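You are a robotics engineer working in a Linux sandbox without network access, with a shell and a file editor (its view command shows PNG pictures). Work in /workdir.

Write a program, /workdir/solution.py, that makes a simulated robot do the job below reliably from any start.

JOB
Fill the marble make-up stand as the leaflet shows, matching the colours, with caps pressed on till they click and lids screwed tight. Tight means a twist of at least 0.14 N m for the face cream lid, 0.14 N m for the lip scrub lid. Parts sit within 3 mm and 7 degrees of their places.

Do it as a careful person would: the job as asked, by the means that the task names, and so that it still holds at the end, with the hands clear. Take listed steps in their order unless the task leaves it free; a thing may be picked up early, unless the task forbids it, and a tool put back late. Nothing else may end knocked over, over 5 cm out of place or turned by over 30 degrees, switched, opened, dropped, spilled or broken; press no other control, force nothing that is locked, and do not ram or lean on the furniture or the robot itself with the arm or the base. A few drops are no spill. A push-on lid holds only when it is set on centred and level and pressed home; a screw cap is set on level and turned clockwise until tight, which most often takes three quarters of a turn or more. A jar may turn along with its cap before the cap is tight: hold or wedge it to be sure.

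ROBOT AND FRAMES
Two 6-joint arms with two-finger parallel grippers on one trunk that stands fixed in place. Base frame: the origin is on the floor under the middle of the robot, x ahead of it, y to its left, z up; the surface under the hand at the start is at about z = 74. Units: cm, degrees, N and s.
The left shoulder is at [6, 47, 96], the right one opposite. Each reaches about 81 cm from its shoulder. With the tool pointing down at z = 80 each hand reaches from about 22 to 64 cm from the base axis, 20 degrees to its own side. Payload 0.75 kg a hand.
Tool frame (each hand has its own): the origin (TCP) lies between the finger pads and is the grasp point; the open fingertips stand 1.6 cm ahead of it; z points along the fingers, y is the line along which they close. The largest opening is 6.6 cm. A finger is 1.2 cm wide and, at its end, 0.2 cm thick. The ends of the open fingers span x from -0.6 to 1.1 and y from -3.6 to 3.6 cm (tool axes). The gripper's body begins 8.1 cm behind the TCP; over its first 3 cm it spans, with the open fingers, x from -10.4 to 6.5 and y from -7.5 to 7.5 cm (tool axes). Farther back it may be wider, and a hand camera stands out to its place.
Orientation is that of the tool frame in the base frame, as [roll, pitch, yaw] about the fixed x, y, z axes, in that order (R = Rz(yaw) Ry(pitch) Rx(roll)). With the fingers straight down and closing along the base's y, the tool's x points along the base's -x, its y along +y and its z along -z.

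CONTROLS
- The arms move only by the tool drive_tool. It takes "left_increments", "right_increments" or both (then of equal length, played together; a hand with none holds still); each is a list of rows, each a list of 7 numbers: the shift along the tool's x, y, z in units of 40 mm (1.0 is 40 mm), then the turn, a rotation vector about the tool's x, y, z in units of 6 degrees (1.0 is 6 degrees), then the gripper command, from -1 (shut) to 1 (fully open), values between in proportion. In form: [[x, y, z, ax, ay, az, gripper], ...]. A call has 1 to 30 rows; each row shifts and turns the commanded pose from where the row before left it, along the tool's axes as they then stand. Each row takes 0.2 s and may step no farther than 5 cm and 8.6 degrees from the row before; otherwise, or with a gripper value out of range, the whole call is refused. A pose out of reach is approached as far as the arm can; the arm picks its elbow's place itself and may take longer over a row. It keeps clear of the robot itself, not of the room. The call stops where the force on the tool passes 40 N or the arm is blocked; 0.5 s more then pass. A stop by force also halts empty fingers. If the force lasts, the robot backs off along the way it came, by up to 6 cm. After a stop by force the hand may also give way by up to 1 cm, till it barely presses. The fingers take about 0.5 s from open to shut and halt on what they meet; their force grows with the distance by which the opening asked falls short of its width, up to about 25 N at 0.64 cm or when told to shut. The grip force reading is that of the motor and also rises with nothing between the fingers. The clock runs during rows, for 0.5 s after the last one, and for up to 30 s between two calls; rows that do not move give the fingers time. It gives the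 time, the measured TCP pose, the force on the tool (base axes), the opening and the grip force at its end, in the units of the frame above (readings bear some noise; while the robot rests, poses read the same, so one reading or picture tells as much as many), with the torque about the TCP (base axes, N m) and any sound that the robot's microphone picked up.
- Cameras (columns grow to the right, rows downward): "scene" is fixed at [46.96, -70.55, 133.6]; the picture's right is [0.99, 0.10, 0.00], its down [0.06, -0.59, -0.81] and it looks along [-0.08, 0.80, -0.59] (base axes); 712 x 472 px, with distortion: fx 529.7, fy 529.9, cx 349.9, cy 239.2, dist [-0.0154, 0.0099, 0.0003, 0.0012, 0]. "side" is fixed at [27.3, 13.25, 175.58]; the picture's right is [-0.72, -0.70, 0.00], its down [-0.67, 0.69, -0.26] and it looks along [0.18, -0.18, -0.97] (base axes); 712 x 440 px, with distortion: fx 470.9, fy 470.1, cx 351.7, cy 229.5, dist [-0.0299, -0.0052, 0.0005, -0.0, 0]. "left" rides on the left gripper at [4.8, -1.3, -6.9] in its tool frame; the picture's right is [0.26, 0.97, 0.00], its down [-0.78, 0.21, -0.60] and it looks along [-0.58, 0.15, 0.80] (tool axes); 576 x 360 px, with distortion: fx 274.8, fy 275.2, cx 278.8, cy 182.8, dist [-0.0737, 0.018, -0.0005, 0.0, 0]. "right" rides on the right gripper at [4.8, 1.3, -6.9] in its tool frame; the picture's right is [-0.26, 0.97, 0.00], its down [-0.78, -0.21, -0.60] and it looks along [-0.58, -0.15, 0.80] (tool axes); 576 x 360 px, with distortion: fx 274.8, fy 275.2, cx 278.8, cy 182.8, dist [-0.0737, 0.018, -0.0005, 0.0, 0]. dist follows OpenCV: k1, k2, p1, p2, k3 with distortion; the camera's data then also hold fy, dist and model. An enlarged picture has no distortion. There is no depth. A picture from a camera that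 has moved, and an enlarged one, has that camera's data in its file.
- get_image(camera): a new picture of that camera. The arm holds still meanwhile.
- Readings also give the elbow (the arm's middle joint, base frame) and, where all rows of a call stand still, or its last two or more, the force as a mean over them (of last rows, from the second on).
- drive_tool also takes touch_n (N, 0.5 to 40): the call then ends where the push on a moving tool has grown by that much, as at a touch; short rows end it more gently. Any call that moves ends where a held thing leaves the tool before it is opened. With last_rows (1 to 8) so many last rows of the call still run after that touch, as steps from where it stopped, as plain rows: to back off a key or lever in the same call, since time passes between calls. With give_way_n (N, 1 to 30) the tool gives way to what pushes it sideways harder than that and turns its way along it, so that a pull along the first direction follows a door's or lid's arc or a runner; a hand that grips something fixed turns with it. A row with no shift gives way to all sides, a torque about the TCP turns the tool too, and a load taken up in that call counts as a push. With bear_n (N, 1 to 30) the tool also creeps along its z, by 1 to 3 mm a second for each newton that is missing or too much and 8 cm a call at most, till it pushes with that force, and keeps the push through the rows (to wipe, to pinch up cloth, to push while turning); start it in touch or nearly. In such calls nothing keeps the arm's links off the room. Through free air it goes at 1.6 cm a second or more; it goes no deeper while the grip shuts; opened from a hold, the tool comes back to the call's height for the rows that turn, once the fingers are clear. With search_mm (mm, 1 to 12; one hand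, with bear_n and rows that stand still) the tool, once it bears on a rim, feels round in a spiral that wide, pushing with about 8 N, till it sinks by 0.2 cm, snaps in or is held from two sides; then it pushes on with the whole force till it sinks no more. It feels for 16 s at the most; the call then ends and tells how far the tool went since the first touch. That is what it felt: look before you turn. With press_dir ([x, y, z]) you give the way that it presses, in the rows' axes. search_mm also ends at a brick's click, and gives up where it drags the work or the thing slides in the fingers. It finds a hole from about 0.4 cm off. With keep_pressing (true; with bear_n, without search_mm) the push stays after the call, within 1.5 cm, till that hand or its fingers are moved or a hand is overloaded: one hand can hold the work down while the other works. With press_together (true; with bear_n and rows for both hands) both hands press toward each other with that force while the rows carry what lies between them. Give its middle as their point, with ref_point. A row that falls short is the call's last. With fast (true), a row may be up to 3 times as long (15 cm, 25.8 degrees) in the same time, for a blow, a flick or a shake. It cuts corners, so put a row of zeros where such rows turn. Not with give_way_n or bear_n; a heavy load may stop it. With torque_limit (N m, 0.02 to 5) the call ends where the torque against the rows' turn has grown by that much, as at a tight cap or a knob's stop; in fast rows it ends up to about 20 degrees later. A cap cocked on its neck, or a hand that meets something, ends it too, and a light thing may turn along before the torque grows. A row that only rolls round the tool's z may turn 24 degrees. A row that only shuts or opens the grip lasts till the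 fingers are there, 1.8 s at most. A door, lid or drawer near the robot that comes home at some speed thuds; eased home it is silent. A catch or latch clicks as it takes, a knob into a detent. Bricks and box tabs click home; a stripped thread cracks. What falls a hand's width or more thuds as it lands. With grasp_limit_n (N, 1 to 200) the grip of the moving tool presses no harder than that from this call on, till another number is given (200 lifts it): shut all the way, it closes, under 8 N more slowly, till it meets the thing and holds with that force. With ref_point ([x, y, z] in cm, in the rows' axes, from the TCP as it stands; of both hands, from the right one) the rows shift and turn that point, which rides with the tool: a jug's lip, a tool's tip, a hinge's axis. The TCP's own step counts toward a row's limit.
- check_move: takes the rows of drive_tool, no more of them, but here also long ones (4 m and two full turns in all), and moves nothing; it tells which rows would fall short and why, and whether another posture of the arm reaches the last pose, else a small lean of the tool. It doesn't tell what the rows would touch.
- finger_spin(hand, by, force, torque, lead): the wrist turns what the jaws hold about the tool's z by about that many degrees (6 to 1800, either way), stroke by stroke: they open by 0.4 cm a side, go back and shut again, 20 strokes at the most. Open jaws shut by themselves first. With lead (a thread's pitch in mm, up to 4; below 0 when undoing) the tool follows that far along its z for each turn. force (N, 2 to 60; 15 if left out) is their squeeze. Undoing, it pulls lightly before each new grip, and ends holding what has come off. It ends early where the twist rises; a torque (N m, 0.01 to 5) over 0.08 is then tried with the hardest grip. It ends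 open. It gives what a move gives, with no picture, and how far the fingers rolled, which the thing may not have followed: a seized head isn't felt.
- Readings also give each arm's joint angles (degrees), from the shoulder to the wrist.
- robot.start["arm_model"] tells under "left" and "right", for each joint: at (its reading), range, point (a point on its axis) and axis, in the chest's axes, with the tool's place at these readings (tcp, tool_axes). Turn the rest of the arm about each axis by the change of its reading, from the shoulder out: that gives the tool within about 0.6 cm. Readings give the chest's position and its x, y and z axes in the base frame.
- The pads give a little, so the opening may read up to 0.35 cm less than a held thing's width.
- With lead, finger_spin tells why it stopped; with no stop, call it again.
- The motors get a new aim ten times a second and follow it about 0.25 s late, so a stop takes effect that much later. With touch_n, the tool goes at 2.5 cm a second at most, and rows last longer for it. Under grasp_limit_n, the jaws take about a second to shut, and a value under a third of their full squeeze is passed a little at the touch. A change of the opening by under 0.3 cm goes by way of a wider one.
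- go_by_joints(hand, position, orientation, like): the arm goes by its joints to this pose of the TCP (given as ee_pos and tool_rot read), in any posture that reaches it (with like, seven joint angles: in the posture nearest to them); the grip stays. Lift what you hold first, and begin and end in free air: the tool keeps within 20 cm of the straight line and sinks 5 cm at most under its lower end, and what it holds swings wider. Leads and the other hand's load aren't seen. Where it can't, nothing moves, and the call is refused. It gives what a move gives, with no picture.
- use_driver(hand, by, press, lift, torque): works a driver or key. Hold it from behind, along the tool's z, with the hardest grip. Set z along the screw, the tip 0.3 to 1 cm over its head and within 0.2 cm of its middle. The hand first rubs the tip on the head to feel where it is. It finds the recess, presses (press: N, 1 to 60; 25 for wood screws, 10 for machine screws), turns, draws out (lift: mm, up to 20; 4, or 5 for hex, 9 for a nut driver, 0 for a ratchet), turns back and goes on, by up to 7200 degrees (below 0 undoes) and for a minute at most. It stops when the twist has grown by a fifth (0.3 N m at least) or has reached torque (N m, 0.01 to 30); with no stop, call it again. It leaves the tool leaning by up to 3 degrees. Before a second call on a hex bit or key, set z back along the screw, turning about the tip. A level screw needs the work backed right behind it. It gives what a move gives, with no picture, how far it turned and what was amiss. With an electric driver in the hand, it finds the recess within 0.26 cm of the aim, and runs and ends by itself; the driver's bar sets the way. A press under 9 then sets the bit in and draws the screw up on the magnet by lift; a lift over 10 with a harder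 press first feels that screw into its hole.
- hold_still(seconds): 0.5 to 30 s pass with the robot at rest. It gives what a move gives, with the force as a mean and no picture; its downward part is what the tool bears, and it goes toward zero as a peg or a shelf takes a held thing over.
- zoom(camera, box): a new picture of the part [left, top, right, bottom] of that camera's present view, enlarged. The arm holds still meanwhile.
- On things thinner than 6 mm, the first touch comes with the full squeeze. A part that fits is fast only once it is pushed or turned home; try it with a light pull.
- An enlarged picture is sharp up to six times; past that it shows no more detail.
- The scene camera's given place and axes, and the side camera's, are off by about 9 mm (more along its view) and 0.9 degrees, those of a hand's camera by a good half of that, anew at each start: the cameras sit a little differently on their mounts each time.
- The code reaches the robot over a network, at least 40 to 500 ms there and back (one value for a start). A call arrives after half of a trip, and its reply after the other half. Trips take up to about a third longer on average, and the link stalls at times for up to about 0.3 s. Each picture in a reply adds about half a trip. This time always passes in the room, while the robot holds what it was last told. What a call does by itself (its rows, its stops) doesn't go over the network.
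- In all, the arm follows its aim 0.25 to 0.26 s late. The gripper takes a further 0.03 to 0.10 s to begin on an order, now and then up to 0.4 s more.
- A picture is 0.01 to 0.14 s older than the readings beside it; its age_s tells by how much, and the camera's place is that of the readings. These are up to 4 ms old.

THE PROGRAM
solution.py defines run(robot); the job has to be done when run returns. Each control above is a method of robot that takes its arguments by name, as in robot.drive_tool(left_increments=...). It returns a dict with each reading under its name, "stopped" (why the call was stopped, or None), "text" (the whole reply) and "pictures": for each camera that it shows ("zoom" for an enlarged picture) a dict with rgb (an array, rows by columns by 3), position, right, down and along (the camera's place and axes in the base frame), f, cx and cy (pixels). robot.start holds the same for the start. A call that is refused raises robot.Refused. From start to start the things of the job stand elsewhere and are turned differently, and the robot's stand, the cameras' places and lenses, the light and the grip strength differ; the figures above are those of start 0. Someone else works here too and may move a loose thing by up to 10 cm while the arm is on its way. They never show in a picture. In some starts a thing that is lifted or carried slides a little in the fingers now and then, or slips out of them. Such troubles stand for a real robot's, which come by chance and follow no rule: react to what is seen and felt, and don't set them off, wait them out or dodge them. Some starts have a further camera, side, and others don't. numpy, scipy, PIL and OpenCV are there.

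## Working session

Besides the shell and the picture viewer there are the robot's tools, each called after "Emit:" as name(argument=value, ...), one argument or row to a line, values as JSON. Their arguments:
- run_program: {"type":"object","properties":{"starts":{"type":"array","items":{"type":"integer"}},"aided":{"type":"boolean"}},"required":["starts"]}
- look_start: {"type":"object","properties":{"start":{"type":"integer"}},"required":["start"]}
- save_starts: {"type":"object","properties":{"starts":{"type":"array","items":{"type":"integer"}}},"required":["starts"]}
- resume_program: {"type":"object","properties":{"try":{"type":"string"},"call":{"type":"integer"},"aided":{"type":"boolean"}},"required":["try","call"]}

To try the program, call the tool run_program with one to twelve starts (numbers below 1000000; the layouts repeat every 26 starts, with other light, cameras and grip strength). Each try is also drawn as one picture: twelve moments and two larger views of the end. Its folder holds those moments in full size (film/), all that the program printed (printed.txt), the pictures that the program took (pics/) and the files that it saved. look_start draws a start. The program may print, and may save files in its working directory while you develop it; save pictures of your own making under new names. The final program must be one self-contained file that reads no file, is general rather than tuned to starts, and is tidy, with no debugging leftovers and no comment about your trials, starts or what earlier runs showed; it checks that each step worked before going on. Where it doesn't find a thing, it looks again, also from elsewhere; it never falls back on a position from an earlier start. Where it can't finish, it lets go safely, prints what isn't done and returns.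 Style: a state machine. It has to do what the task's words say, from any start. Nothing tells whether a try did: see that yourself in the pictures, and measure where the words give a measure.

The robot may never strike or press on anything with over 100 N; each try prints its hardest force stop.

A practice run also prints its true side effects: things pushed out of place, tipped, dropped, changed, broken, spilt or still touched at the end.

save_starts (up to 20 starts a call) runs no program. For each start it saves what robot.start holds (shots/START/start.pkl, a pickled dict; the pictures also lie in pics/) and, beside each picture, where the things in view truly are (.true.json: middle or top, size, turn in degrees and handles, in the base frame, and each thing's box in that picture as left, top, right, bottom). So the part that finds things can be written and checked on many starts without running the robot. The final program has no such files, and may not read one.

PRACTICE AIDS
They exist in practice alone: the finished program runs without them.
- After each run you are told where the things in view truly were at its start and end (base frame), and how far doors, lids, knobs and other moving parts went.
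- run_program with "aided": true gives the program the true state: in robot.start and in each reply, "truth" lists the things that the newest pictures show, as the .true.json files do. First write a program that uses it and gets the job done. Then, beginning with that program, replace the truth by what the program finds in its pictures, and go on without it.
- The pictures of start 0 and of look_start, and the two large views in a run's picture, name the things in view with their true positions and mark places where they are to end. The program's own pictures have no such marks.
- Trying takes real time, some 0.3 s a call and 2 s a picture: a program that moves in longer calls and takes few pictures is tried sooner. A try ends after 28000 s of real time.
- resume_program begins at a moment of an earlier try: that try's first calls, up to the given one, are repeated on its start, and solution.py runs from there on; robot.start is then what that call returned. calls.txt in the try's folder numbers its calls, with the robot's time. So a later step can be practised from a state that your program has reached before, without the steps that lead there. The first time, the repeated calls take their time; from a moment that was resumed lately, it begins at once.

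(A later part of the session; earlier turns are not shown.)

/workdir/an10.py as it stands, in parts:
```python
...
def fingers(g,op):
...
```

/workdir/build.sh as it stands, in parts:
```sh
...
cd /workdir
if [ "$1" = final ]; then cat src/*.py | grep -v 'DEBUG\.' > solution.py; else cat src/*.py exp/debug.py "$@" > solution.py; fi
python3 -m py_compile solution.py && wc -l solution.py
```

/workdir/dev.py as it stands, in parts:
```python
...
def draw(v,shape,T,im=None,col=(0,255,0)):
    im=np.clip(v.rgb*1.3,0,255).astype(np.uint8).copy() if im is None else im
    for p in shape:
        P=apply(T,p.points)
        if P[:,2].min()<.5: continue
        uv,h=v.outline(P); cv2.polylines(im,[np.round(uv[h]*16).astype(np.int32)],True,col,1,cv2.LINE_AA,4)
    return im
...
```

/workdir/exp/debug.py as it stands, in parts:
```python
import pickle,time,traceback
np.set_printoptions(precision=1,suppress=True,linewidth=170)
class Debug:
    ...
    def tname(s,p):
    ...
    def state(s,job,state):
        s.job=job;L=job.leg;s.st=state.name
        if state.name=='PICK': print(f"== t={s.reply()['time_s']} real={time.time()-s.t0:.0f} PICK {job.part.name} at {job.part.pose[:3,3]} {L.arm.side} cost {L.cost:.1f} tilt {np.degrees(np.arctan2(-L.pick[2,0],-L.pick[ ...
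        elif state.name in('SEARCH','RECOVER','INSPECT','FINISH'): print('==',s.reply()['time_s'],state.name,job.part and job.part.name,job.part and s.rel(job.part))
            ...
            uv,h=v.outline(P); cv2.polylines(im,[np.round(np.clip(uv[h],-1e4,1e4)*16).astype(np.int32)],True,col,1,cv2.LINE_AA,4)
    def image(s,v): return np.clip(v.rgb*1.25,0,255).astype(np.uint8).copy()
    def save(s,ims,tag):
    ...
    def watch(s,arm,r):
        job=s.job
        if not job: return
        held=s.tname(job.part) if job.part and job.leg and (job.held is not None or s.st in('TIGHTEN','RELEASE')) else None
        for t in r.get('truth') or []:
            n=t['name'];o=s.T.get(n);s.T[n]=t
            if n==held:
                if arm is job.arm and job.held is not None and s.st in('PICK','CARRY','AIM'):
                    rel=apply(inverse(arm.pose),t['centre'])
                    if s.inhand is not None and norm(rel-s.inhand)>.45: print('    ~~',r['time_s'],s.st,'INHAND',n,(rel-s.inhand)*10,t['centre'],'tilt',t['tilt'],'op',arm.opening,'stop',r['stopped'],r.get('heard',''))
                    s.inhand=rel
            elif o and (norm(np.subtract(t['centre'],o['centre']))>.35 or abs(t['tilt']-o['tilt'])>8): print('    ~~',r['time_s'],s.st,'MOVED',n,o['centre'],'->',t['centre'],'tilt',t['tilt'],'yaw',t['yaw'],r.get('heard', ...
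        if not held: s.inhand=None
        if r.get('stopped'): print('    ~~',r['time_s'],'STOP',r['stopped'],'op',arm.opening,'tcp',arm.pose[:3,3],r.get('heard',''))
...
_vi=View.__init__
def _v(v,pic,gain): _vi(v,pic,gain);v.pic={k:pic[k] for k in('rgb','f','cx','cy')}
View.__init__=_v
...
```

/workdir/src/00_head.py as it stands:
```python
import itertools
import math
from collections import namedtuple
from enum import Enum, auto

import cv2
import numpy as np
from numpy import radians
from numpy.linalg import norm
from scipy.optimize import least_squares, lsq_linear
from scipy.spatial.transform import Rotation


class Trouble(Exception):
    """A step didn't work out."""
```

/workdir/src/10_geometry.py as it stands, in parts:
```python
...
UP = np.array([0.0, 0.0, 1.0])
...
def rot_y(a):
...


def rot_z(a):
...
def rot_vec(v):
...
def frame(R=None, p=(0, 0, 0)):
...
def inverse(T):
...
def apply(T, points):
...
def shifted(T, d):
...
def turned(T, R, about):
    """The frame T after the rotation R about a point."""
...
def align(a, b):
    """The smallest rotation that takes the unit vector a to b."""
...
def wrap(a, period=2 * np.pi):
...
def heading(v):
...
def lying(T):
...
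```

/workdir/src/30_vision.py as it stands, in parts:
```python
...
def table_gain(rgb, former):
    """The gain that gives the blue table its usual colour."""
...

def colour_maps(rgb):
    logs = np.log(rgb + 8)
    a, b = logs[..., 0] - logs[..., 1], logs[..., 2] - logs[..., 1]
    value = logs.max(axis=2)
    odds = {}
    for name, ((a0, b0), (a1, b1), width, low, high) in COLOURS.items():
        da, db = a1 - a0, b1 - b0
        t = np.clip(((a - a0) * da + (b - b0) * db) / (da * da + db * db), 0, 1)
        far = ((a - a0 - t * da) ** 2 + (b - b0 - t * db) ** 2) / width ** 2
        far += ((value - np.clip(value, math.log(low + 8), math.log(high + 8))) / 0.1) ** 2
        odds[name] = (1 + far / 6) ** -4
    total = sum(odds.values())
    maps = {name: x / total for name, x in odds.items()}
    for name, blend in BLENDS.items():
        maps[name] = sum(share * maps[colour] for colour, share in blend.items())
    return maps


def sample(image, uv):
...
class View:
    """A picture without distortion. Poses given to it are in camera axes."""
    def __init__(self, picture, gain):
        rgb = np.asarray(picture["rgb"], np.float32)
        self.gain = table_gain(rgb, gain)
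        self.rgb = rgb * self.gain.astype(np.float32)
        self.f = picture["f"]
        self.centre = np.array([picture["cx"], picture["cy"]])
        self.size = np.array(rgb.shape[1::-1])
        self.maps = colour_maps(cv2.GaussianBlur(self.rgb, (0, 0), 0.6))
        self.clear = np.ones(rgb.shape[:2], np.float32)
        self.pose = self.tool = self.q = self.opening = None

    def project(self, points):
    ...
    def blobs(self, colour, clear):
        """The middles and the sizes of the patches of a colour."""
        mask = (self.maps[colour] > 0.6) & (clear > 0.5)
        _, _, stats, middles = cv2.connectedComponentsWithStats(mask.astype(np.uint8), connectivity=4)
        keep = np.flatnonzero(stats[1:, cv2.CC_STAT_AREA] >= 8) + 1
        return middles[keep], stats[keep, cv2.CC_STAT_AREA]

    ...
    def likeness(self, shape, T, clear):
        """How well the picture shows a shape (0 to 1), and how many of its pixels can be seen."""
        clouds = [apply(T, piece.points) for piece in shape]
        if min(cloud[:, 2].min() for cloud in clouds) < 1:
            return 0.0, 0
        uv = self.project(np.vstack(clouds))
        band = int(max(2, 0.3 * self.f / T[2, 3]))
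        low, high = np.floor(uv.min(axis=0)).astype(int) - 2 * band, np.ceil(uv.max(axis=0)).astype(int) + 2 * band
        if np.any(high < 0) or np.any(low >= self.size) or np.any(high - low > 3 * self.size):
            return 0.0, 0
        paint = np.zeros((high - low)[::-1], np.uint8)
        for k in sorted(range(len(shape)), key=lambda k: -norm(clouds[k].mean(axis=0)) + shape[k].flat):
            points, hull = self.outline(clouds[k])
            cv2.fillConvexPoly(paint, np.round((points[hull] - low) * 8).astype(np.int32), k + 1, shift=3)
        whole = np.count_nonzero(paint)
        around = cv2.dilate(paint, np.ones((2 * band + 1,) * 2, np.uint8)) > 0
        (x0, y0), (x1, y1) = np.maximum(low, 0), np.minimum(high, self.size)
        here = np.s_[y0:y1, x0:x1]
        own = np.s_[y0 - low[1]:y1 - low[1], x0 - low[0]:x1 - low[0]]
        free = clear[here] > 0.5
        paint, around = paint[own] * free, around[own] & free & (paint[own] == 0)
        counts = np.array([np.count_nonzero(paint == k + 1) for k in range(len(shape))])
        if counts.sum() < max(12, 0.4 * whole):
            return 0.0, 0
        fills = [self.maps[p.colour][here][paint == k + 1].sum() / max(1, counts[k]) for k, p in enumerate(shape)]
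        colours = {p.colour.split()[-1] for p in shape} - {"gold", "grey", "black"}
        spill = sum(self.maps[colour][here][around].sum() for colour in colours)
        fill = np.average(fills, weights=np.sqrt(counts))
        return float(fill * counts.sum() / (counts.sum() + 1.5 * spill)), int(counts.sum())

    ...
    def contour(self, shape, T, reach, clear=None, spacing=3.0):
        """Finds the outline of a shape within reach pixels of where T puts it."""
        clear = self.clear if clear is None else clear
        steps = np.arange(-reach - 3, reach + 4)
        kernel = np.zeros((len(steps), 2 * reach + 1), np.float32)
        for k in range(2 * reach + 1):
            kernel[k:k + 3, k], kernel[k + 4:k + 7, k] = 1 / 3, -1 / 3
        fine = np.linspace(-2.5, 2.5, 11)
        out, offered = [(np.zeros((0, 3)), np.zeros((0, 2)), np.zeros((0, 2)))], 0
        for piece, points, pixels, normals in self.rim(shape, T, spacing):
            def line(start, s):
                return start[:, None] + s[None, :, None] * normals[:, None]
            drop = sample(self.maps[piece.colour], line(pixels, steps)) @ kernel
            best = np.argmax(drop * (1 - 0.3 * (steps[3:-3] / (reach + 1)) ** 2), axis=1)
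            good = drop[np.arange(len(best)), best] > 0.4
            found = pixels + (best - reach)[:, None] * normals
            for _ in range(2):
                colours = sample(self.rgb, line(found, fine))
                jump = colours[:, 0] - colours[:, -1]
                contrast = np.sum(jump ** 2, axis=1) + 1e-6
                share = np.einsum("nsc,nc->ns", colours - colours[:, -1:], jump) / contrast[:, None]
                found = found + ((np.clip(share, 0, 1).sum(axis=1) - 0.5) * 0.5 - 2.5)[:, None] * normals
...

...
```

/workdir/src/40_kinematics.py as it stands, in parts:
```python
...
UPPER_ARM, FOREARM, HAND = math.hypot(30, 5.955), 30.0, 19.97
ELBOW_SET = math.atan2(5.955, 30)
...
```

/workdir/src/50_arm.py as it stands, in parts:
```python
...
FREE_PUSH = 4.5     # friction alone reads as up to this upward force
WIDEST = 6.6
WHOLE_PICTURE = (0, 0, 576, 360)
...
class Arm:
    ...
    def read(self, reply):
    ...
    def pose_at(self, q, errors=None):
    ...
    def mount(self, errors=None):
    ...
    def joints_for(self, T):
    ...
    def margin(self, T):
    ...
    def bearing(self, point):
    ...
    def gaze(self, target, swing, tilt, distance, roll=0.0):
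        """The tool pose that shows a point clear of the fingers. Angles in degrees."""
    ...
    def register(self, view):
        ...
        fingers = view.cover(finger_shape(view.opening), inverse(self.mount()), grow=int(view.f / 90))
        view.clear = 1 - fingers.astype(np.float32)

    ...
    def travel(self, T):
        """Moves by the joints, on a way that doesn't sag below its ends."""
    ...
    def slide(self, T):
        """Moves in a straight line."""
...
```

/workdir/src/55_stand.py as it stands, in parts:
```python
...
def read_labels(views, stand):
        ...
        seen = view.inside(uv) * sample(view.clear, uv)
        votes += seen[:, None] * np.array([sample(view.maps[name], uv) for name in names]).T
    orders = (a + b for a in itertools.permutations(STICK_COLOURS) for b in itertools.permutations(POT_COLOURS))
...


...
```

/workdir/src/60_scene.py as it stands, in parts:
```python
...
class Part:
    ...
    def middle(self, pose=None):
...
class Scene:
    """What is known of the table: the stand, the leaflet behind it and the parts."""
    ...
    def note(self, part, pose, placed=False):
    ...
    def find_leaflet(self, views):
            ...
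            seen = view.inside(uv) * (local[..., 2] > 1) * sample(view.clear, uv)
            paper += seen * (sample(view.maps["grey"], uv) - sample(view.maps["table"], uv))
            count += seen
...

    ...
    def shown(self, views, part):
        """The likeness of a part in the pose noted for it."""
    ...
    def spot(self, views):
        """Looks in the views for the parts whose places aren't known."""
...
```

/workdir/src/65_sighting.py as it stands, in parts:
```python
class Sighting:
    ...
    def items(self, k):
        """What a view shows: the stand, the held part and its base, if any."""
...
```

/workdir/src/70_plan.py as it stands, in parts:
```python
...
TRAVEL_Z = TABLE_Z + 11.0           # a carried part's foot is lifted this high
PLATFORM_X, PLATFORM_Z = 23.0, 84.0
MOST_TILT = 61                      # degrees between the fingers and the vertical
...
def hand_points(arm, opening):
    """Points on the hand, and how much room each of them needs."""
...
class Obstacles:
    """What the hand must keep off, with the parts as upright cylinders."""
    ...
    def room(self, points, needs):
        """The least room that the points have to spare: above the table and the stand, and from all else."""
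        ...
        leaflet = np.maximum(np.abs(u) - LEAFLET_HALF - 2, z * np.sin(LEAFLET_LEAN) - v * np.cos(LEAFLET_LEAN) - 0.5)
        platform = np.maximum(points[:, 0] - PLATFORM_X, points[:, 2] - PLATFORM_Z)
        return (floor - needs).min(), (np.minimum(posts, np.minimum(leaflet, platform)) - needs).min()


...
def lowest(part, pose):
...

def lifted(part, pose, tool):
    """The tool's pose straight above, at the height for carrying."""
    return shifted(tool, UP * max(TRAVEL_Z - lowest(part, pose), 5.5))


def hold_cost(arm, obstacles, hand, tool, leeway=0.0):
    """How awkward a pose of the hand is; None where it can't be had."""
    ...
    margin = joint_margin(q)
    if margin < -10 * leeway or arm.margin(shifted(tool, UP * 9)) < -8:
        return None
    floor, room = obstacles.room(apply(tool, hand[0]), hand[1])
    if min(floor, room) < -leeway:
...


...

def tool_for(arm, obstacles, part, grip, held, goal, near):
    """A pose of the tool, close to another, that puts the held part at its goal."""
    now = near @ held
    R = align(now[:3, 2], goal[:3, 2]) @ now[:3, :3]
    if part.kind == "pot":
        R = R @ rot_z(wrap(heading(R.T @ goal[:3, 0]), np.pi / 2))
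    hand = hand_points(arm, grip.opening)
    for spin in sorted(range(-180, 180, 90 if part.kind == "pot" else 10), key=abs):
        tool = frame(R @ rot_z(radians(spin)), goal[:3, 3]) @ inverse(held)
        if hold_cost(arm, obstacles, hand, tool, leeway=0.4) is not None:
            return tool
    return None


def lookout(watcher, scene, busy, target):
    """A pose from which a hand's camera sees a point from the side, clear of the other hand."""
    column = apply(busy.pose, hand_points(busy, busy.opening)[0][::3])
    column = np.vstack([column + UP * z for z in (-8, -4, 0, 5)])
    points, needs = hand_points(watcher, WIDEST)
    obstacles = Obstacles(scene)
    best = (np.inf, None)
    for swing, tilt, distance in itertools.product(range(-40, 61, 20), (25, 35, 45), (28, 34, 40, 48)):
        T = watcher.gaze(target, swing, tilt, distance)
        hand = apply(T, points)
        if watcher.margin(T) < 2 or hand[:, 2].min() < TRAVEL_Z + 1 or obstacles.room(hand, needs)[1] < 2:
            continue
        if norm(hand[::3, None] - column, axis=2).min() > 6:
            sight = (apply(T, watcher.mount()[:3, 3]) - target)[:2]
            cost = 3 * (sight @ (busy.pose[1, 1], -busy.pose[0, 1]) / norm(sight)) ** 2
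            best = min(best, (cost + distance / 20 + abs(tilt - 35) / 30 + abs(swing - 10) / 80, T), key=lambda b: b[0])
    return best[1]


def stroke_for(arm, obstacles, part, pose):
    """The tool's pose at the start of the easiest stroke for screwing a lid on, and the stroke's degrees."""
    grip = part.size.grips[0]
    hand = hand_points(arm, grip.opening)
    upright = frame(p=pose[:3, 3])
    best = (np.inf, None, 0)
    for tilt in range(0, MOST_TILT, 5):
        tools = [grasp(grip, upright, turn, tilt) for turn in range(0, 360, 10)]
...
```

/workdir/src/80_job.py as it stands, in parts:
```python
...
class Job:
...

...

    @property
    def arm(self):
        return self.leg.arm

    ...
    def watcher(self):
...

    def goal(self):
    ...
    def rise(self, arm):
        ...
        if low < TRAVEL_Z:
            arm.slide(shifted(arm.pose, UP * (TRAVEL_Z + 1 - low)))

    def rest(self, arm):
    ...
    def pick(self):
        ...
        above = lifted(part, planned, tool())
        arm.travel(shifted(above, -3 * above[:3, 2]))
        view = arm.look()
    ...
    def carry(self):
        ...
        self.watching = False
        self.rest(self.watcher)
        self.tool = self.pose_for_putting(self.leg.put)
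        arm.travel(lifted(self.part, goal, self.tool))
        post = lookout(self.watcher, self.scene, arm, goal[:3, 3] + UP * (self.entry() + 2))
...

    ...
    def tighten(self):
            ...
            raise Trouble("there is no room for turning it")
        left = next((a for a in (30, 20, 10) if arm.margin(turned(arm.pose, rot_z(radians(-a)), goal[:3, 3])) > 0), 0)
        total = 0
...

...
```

```bash
cd /workdir && for k in 3 5 6 8; do awk '$4=="zoom"{print $2-t} {t=$2}' runs/016_start$k/calls.txt | sort -n | sed -n '5p;100p' | tr '\n' ' '; echo; done; awk '$4=="zoom"{print $2-t} {t=$2}' runs/015_start1/calls.txt | sort -n | sed -n '5p;100p' | tr '\n' ' '
python3 - <<'E'
def sub(p,*pairs):
    s=open(p).read()
    for a,b in pairs:
        assert a in s,(p,a)
        s=s.replace(a,b)
    open(p,'w').write(s)
open('/workdir/ed.py','w').write('''def sub(p,*pairs):
    p='/workdir/'+p;s=open(p).read()
    for a,b in pairs:
        assert a in s,(p,a)
        s=s.replace(a,b)
    open(p,'w').write(s)
def cut(p,a,b,new):
    p='/workdir/'+p;s=open(p).read();i=s.index(a);j=s.index(b,i) if b else len(s)
    open(p,'w').write(s[:i]+new+s[j:])
''')
sub('/workdir/src/30_vision.py',
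('''def colour_maps(rgb):
''','''def colour_maps(rgb):
    """Each colour's share in each pixel, in hundredths above 100."""
'''),
('''    return maps
''','''    return {name: (100.5 + 100 * x).astype(np.uint8) for name, x in maps.items()}
'''),
('''        rgb = np.asarray(picture["rgb"], np.float32)
        self.gain = table_gain(rgb, gain)
        self.rgb = rgb * self.gain.astype(np.float32)
''','''        self.rgb = np.array(picture["rgb"], np.uint8)
        self.gain = table_gain(self.rgb, gain).astype(np.float32)
'''),
('''np.array(rgb.shape[1::-1])
        self.maps = colour_maps(cv2.GaussianBlur(self.rgb, (0, 0), 0.6))
        self.clear = np.ones(rgb.shape[:2], np.float32)
        self.pose = self.tool = self.q = self.opening = None
''','''np.array(self.rgb.shape[1::-1])
        self.maps = colour_maps(cv2.GaussianBlur(self.rgb * self.gain, (0, 0), 0.6))
        self.clear = np.ones(self.rgb.shape[:2], np.uint8)
        self.pose = self.tool = self.q = self.opening = None

    def share(self, colour, region):
        return self.maps[colour][region] / 100 - 1

    def share_at(self, colour, uv):
        return sample(self.maps[colour], uv) / 100 - 1
'''),
('(self.maps[colour] > 0.6)','(self.share(colour, np.s_[:]) > 0.6)'),
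('self.maps[p.colour][here][paint','self.share(p.colour, here)[paint'),
('self.maps[colour][here][around]','self.share(colour, here)[around]'),
('sample(self.maps[piece.colour], line(pixels, steps))','self.share_at(piece.colour, line(pixels, steps))'),
('sample(self.rgb, line(found, fine))','sample(self.rgb, line(found, fine)) * self.gain'),
)
sub('/workdir/src/55_stand.py',('sample(view.maps[name], uv)','view.share_at(name, uv)'))
sub('/workdir/src/60_scene.py',('sample(view.maps["grey"], uv) - sample(view.maps["table"], uv)','view.share_at("grey", uv) - view.share_at("table", uv)'))
sub('/workdir/src/50_arm.py',('1 - fingers.astype(np.float32)','1 - fingers'),
('''    @property
    def pose(self):''','''    def elbow_at(self, T):
        return math.degrees(self.joints_for(T)[2])

    def within_reach(self, T):
        """The pose, if need be with the fingers tilted outwards so that the elbow stays bent."""
        axis = rot_z(self.bearing(T[:3, 3]))[:, 1]
        poses = [turned(T, rot_vec(-radians(degrees) * axis), T[:3, 3]) for degrees in range(30)]
        return next((pose for pose in poses if self.elbow_at(pose) > EASY_ELBOW), T)

    def links(self, q):
        """Points along the upper arm and the forearm."""
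        elbow = self.shoulder + (rot_z(q[0]) @ rot_y(q[1] + ELBOW_SET))[:, 2] * UPPER_ARM
        wrist = apply(self.pose_at(q), -HAND * UP)
        return np.vstack([np.linspace(self.shoulder, elbow, 7), np.linspace(elbow, wrist, 7)])

    @property
    def pose(self):'''),
('''WIDEST = 6.6''','''# Degrees of the elbow: nearly straight, the arm reads its friction as a great force.
LEAST_ELBOW, EASY_ELBOW = 23, 33
WIDEST = 6.6'''))
sub('/workdir/src/70_plan.py',
('''def lifted(part, pose, tool):
    """The tool's pose straight above, at the height for carrying."""
    return shifted(tool, UP * max(TRAVEL_Z - lowest(part, pose), 5.5))
''','''def lifted(arm, part, pose, tool):
    """The tool's pose straight above, at the height for carrying."""
    return arm.within_reach(shifted(tool, UP * max(TRAVEL_Z - lowest(part, pose), LEAST_LIFT)))
'''),
('PLATFORM_X,','LEAST_LIFT = 5.5\nPLATFORM_X,'),
('''    if margin < -10 * leeway or arm.margin(shifted(tool, UP * 9)) < -8:
        return None
''','''    if margin < -5 * leeway:
        return None
    if arm.elbow_at(shifted(tool, UP * LEAST_LIFT)) < (LEAST_ELBOW if leeway else EASY_ELBOW):
        return None
'''))
s=open('/workdir/src/70_plan.py').read()
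a=s.index('def tool_for(');b=s.index('def stroke_for(')
s=s[:a]+'''def tool_for(arm, obstacles, part, grip, held, goal, near):
    """A pose of the tool, close to another, that puts the held part at its goal, leaning as little as can be."""
    now = near @ held
    R = align(now[:3, 2], goal[:3, 2]) @ now[:3, :3]
    if part.kind == "pot":
        R = R @ rot_z(wrap(heading(R.T @ goal[:3, 0]), np.pi / 2))
    hand = hand_points(arm, grip.opening)
    spins = [0] if lying(goal) else range(-180, 180, 90 if part.kind == "pot" else 10)
    for spin, tip in sorted(itertools.product(spins, range(-4, 5)), key=lambda x: abs(x[0]) + 12 * abs(x[1])):
        tool = frame(R @ rot_z(radians(spin)), goal[:3, 3]) @ inverse(held)
        tool = turned(tool, rot_vec(radians(tip) * tool[:3, 1]), goal[:3, 3])
        if hold_cost(arm, obstacles, hand, tool, leeway=0.4) is not None:
            return tool
    return None


def lookout(watcher, scene, busy, target):
    """A pose from which a hand's camera sees a point from the side, on a way clear of the other arm."""
    hand = apply(busy.pose, hand_points(busy, busy.opening)[0])
    column = cKDTree(np.vstack([hand + UP * z for z in (-9, -6, -3, 0, 4)]))
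    links = cKDTree(busy.links(busy.q))
    points, needs = hand_points(watcher, WIDEST)
    obstacles = Obstacles(scene)

    def cost(T):
        sight = (apply(T, watcher.mount()[:3, 3]) - target)[:2]
        return 3 * (sight @ (busy.pose[1, 1], -busy.pose[0, 1]) / norm(sight)) ** 2

    def free(q):
        own = apply(watcher.pose_at(q), points)
        return (own[:, 2].min() > TRAVEL_Z + 1 and obstacles.room(own, needs)[1] > 2
                and min(column.query(own)[0].min(), links.query(own)[0].min() - 4,
                        column.query(watcher.links(q))[0].min() - 4) > 6)
    gazes = [(watcher.gaze(target, swing, tilt, distance), distance / 20 + abs(tilt - 35) / 30 + abs(swing - 10) / 80)
             for swing, tilt, distance in itertools.product(range(-40, 61, 20), (25, 35, 45), (28, 34, 40, 48))]
    for T, _ in sorted(gazes, key=lambda gaze: cost(gaze[0]) + gaze[1]):
        if watcher.margin(T) > 2 and all(map(free, np.linspace(watcher.joints_for(T), watcher.q, 10))):
            return T
    return None


'''+s[b:]
open('/workdir/src/70_plan.py','w').write(s)
sub('/workdir/src/00_head.py',('from scipy.spatial.transform','from scipy.spatial import cKDTree\nfrom scipy.spatial.transform'))
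sub('/workdir/src/80_job.py',('lifted(part,','lifted(arm, part,'),('lifted(self.part,','lifted(arm, self.part,'),
('arm.slide(shifted(arm.pose, UP * (TRAVEL_Z + 1 - low)))','arm.slide(arm.within_reach(shifted(arm.pose, UP * (TRAVEL_Z + 1 - low))))'),
('''        left = next((a for a''','''        self.rest(self.watcher)
        self.watching = False
        left = next((a for a'''),
('''        arm.travel(shifted(above, -3 * above[:3, 2]))''','''        arm.travel(arm.within_reach(shifted(above, -3 * above[:3, 2])))'''))
sub('/workdir/exp/debug.py',('np.clip(v.rgb*1.25','np.clip(v.rgb*v.gain*1.25'),("real={time.time()-s.t0:.0f}","real={time.time()-s.t0:.0f} cpu={time.process_time():.0f} mem={resource.getrusage(0).ru_maxrss//1024}"),("import pickle,time","import resource,pickle,time"),("v.pic={k:pic[k] for k in('rgb','f','cx','cy')}","v.pic=dict(rgb=v.rgb,f=pic['f'],cx=pic['cx'],cy=pic['cy'])"),("norm(rel-s.inhand)>.45","norm(rel-s.inhand)>(1.2 if s.st=='CARRY' else .45)"))
sub('/workdir/dev.py',('np.clip(v.rgb*1.3','np.clip(v.rgb*v.gain*1.3'))
open('/workdir/dev.py','a').write('''
class _D:
    def __getattr__(s,n): return lambda *a,**k: None
DEBUG=_D()
def load(path):
    d=pickle.load(open(path,'rb'));vs=[]
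    for e in d['views']:
        v=View(e['pic'],e['gain']);v.pose,v.tool,v.opening,v.clear=e['pose'],e['tool'],e['opening'],e['clear'].astype(np.uint8);vs.append(v)
    sc=Scene();sc.stand,sc.leaflet,sc.colours=d['stand'],d['leaflet'],d['colours']
    for p,(pose,placed) in zip(sc.parts,d['parts']): sc.note(p,pose,placed)
    return vs,sc,d
''')
open('/workdir/exp/head.py','w').write('''import os,sys
print('numpy loaded before:','numpy' in sys.modules,os.environ.get('OMP_NUM_THREADS'),os.environ.get('OPENBLAS_NUM_THREADS'),os.cpu_count())
os.environ['OMP_NUM_THREADS']=os.environ['OPENBLAS_NUM_THREADS']='1'
import cv2;cv2.setNumThreads(1)
''')
sub('/workdir/build.sh',('else cat src/*.py','else cat exp/head.py src/*.py'))
E
cat > /tmp/t.py <<'E'
import sys;sys.path.insert(0,'/workdir')
from dev import *
import cProfile,pstats
cv2.setNumThreads(1)
pr=cProfile.Profile();pr.enable()
vs,sc,d=load('/workdir/runs/016_start8/views01.pkl');sc.spot(vs)
pr.disable();pstats.Stats(pr).sort_stats('cumtime').print_stats(12)
for p in sc.parts: print(p.name,p.pose is not None and (p.middle()-d['truth'][tname(p)]['centre']),round(sc.shown(vs,p),2),end='; ')
print(d['truth']['red lipstick'])
E
OMP_NUM_THREADS=1 python3 /tmp/t.py | cut -c1-900 | tail -19
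```

```text
0.1 0.9 
0.1 0.9 
0.1 0.8 
0.2 1 
0 0.1 Traceback (most recent call last):
  File "/tmp/t.py", line 2, in <module>
    from dev import *
  File "/workdir/dev.py", line 2, in <module>
    for _f in sorted(glob.glob('/workdir/src/*.py')): exec(compile(open(_f).read(),_f,'exec'))
                                                           ~~~~~~~^^^^^^^^^^^^^^^^^^^^^^^^^^^
  File "/workdir/src/70_plan.py", line 63
    platform = np.maximum(points[:, 0] - LEAST_LIFT = 5.5
                          ^^^^^^^^^^^^^^^^^^^^^^^^^^^
SyntaxError: expression cannot contain assignment, perhaps you meant "=="?
```

```bash
cd /workdir && export OMP_NUM_THREADS=1; (timeout 280 python3 an40.py 6 10 > /tmp/a.txt 2>&1 &  timeout 280 python3 an40.py 3 7 > /tmp/b.txt 2>&1; wait); cat /tmp/a.txt /tmp/b.txt
```

```text
Traceback (most recent call last):
  File "/workdir/an40.py", line 1, in <module>
    from dev import *
  File "/workdir/dev.py", line 2, in <module>
    for _f in sorted(glob.glob('/workdir/src/*.py')): exec(compile(open(_f).read(),_f,'exec'))
                                                           ~~~~~~~^^^^^^^^^^^^^^^^^^^^^^^^^^^
  File "/workdir/src/70_plan.py", line 63
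    platform = np.maximum(points[:, 0] - LEAST_LIFT = 5.5
                          ^^^^^^^^^^^^^^^^^^^^^^^^^^^
SyntaxError: expression cannot contain assignment, perhaps you meant "=="?
Traceback (most recent call last):
  File "/workdir/an40.py", line 1, in <module>
    from dev import *
  File "/workdir/dev.py", line 2, in <module>
    for _f in sorted(glob.glob('/workdir/src/*.py')): exec(compile(open(_f).read(),_f,'exec'))
                                                           ~~~~~~~^^^^^^^^^^^^^^^^^^^^^^^^^^^
  File "/workdir/src/70_plan.py", line 63
    platform = np.maximum(points[:, 0] - LEAST_LIFT = 5.5
                          ^^^^^^^^^^^^^^^^^^^^^^^^^^^
SyntaxError: expression cannot contain assignment, perhaps you meant "=="?
```

```bash
cd /workdir && python3 - <<'E'
from ed import *
sub('src/70_plan.py',('points[:, 0] - LEAST_LIFT = 5.5\nPLATFORM_X,','points[:, 0] - PLATFORM_X,'))
E
export OMP_NUM_THREADS=1; python3 /tmp/t.py | cut -c1-900 | tail -19; (timeout 280 python3 an40.py 6 10 > /tmp/a.txt 2>&1 &  timeout 280 python3 an40.py 3 7 > /tmp/b.txt 2>&1; wait); cat /tmp/a.txt /tmp/b.txt
```

```text
   Ordered by: cumulative time
   List reduced from 234 to 12 due to restriction <12>

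   ncalls  tottime  percall  cumtime  percall filename:lineno(function)
        1    0.002    0.002    8.928    8.928 /workdir/src/60_scene.py:215(spot)
        1    0.005    0.005    5.795    5.795 /workdir/src/60_scene.py:198(offers)
       68    0.004    0.000    5.604    0.082 /workdir/src/60_scene.py:169(refine)
       68    0.146    0.002    5.487    0.081 /workdir/src/30_vision.py:244(fit_contours)
     4964    0.088    0.000    3.615    0.001 /workdir/src/30_vision.py:256(misfit)
     8740    0.029    0.000    3.064    0.000 /workdir/src/60_scene.py:175(<lambda>)
    10081    0.076    0.000    2.768    0.000 /workdir/src/60_scene.py:45(seen_in)
      315    0.060    0.000    2.483    0.008 /workdir/src/60_scene.py:182(guesses)
    10081    0.361    0.000    2.400    0.000 /workdir/src/30_vision.py:279(squeezed)
      864    0.041    0.000    2.133    0.002 /workdir/src/60_scene.py:158(likeness)
     1341    0.445    0.000    1.573    0.001 /workdir/src/30_vision.py:139(likeness)


red lipstick [0.56 0.19 0.02] 0.74; orange lipstick [ 0.47  0.28 -0.01] 0.71; pink lipstick [0.6  0.25 0.03] 0.75; purple lipstick [0.52 0.21 0.05] 0.74; brown lipstick [ 0.47  0.36 -0.01] 0.7; red cap [0.89 0.21 0.07] 0.86; orange cap [1.04 0.26 0.05] 0.8; pink cap [1.1  0.24 0.07] 0.84; purple cap [1.   0.26 0.04] 0.87; brown cap [1.03 0.46 0.12] 0.69; teal pot [1.09 0.5  0.14] 0.76; yellow pot [0.5  0.39 0.03] 0.84; teal lid [0.45 0.44 0.04] 0.93; yellow lid [1.19 0.48 0.13] 0.9; brush [1.05 0.5  0.03] 0.7; {'name': 'red lipstick', 'centre': [39.8, 21.2, 77.2], 'size': [2.0, 2.0, 6.3], 'yaw': -106.0, 'tilt': 0, 'foot_top_z': [74.0, 80.3]}
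6 yelpot:l35>33,-16 redlip:l15(2) oralip:l20(4) pinlip:l35(7) purlip:l5>34,3 purlip:r35(5) brolip:l-0>34,3 brolip:r30(4) redcap:r5>38,0 redcap:l20(2) oracap:r10>38,0 oracap:l20(4) pincap:r15>38,0 pincap:l30(5) purcap:r35(7) brocap:r30(3) teapot:r25>38,0 teapot:l15(2) yelpot:r20(4) tealid:l15(1) yellid:r20(2) brobru:r45(7) UNDONE [] 119
10 redlip:l20(3) oralip:l35(7) pinlip:l40(7) purlip:l5>40,6 purlip:r45(6) brolip:l-0>40,6 brolip:r30(4) redcap:r20>36,4 redcap:l25(3) oracap:l35(6) pincap:l50(9) purcap:r45(9) brocap:r35(4) teapot:r25>38,0 teapot:l20(2) yelpot:l35(5) tealid:l15(2) yellid:r25(3) brobru:r45(6) UNDONE [] 123
3 redlip:l15(3) oralip:l30(6) pinlip:l40(7) purlip:l5>34,3 purlip:r45(7) brolip:l15>34,3 brolip:r35(5) redcap:r10>38,0 redcap:l20(2) oracap:l35(6) pincap:r5>34,-3 pincap:l30(6) brocap:r35(5) purcap:r50(10) teapot:r20>38,0 teapot:l15(2) yelpot:l15>34,3 yelpot:r30(5) tealid:l25(3) yellid:r25(3) brobru:r45(5) UNDONE [] 112
7 redlip:l15(2) oralip:l20(5) pinlip:l35(7) brolip:l5>40,3 brolip:r40(6) purlip:l50(10) redcap:r10>38,0 redcap:l20(2) oracap:l25(6) pincap:r10>38,0 pincap:l30(5) purcap:l40(9) brocap:r45(6) teapot:r25>38,0 teapot:l15(2) yelpot:l20>38,0 yelpot:r35(6) tealid:l10(1) yellid:r30(4) brobru:r45(5) UNDONE [] 90
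```

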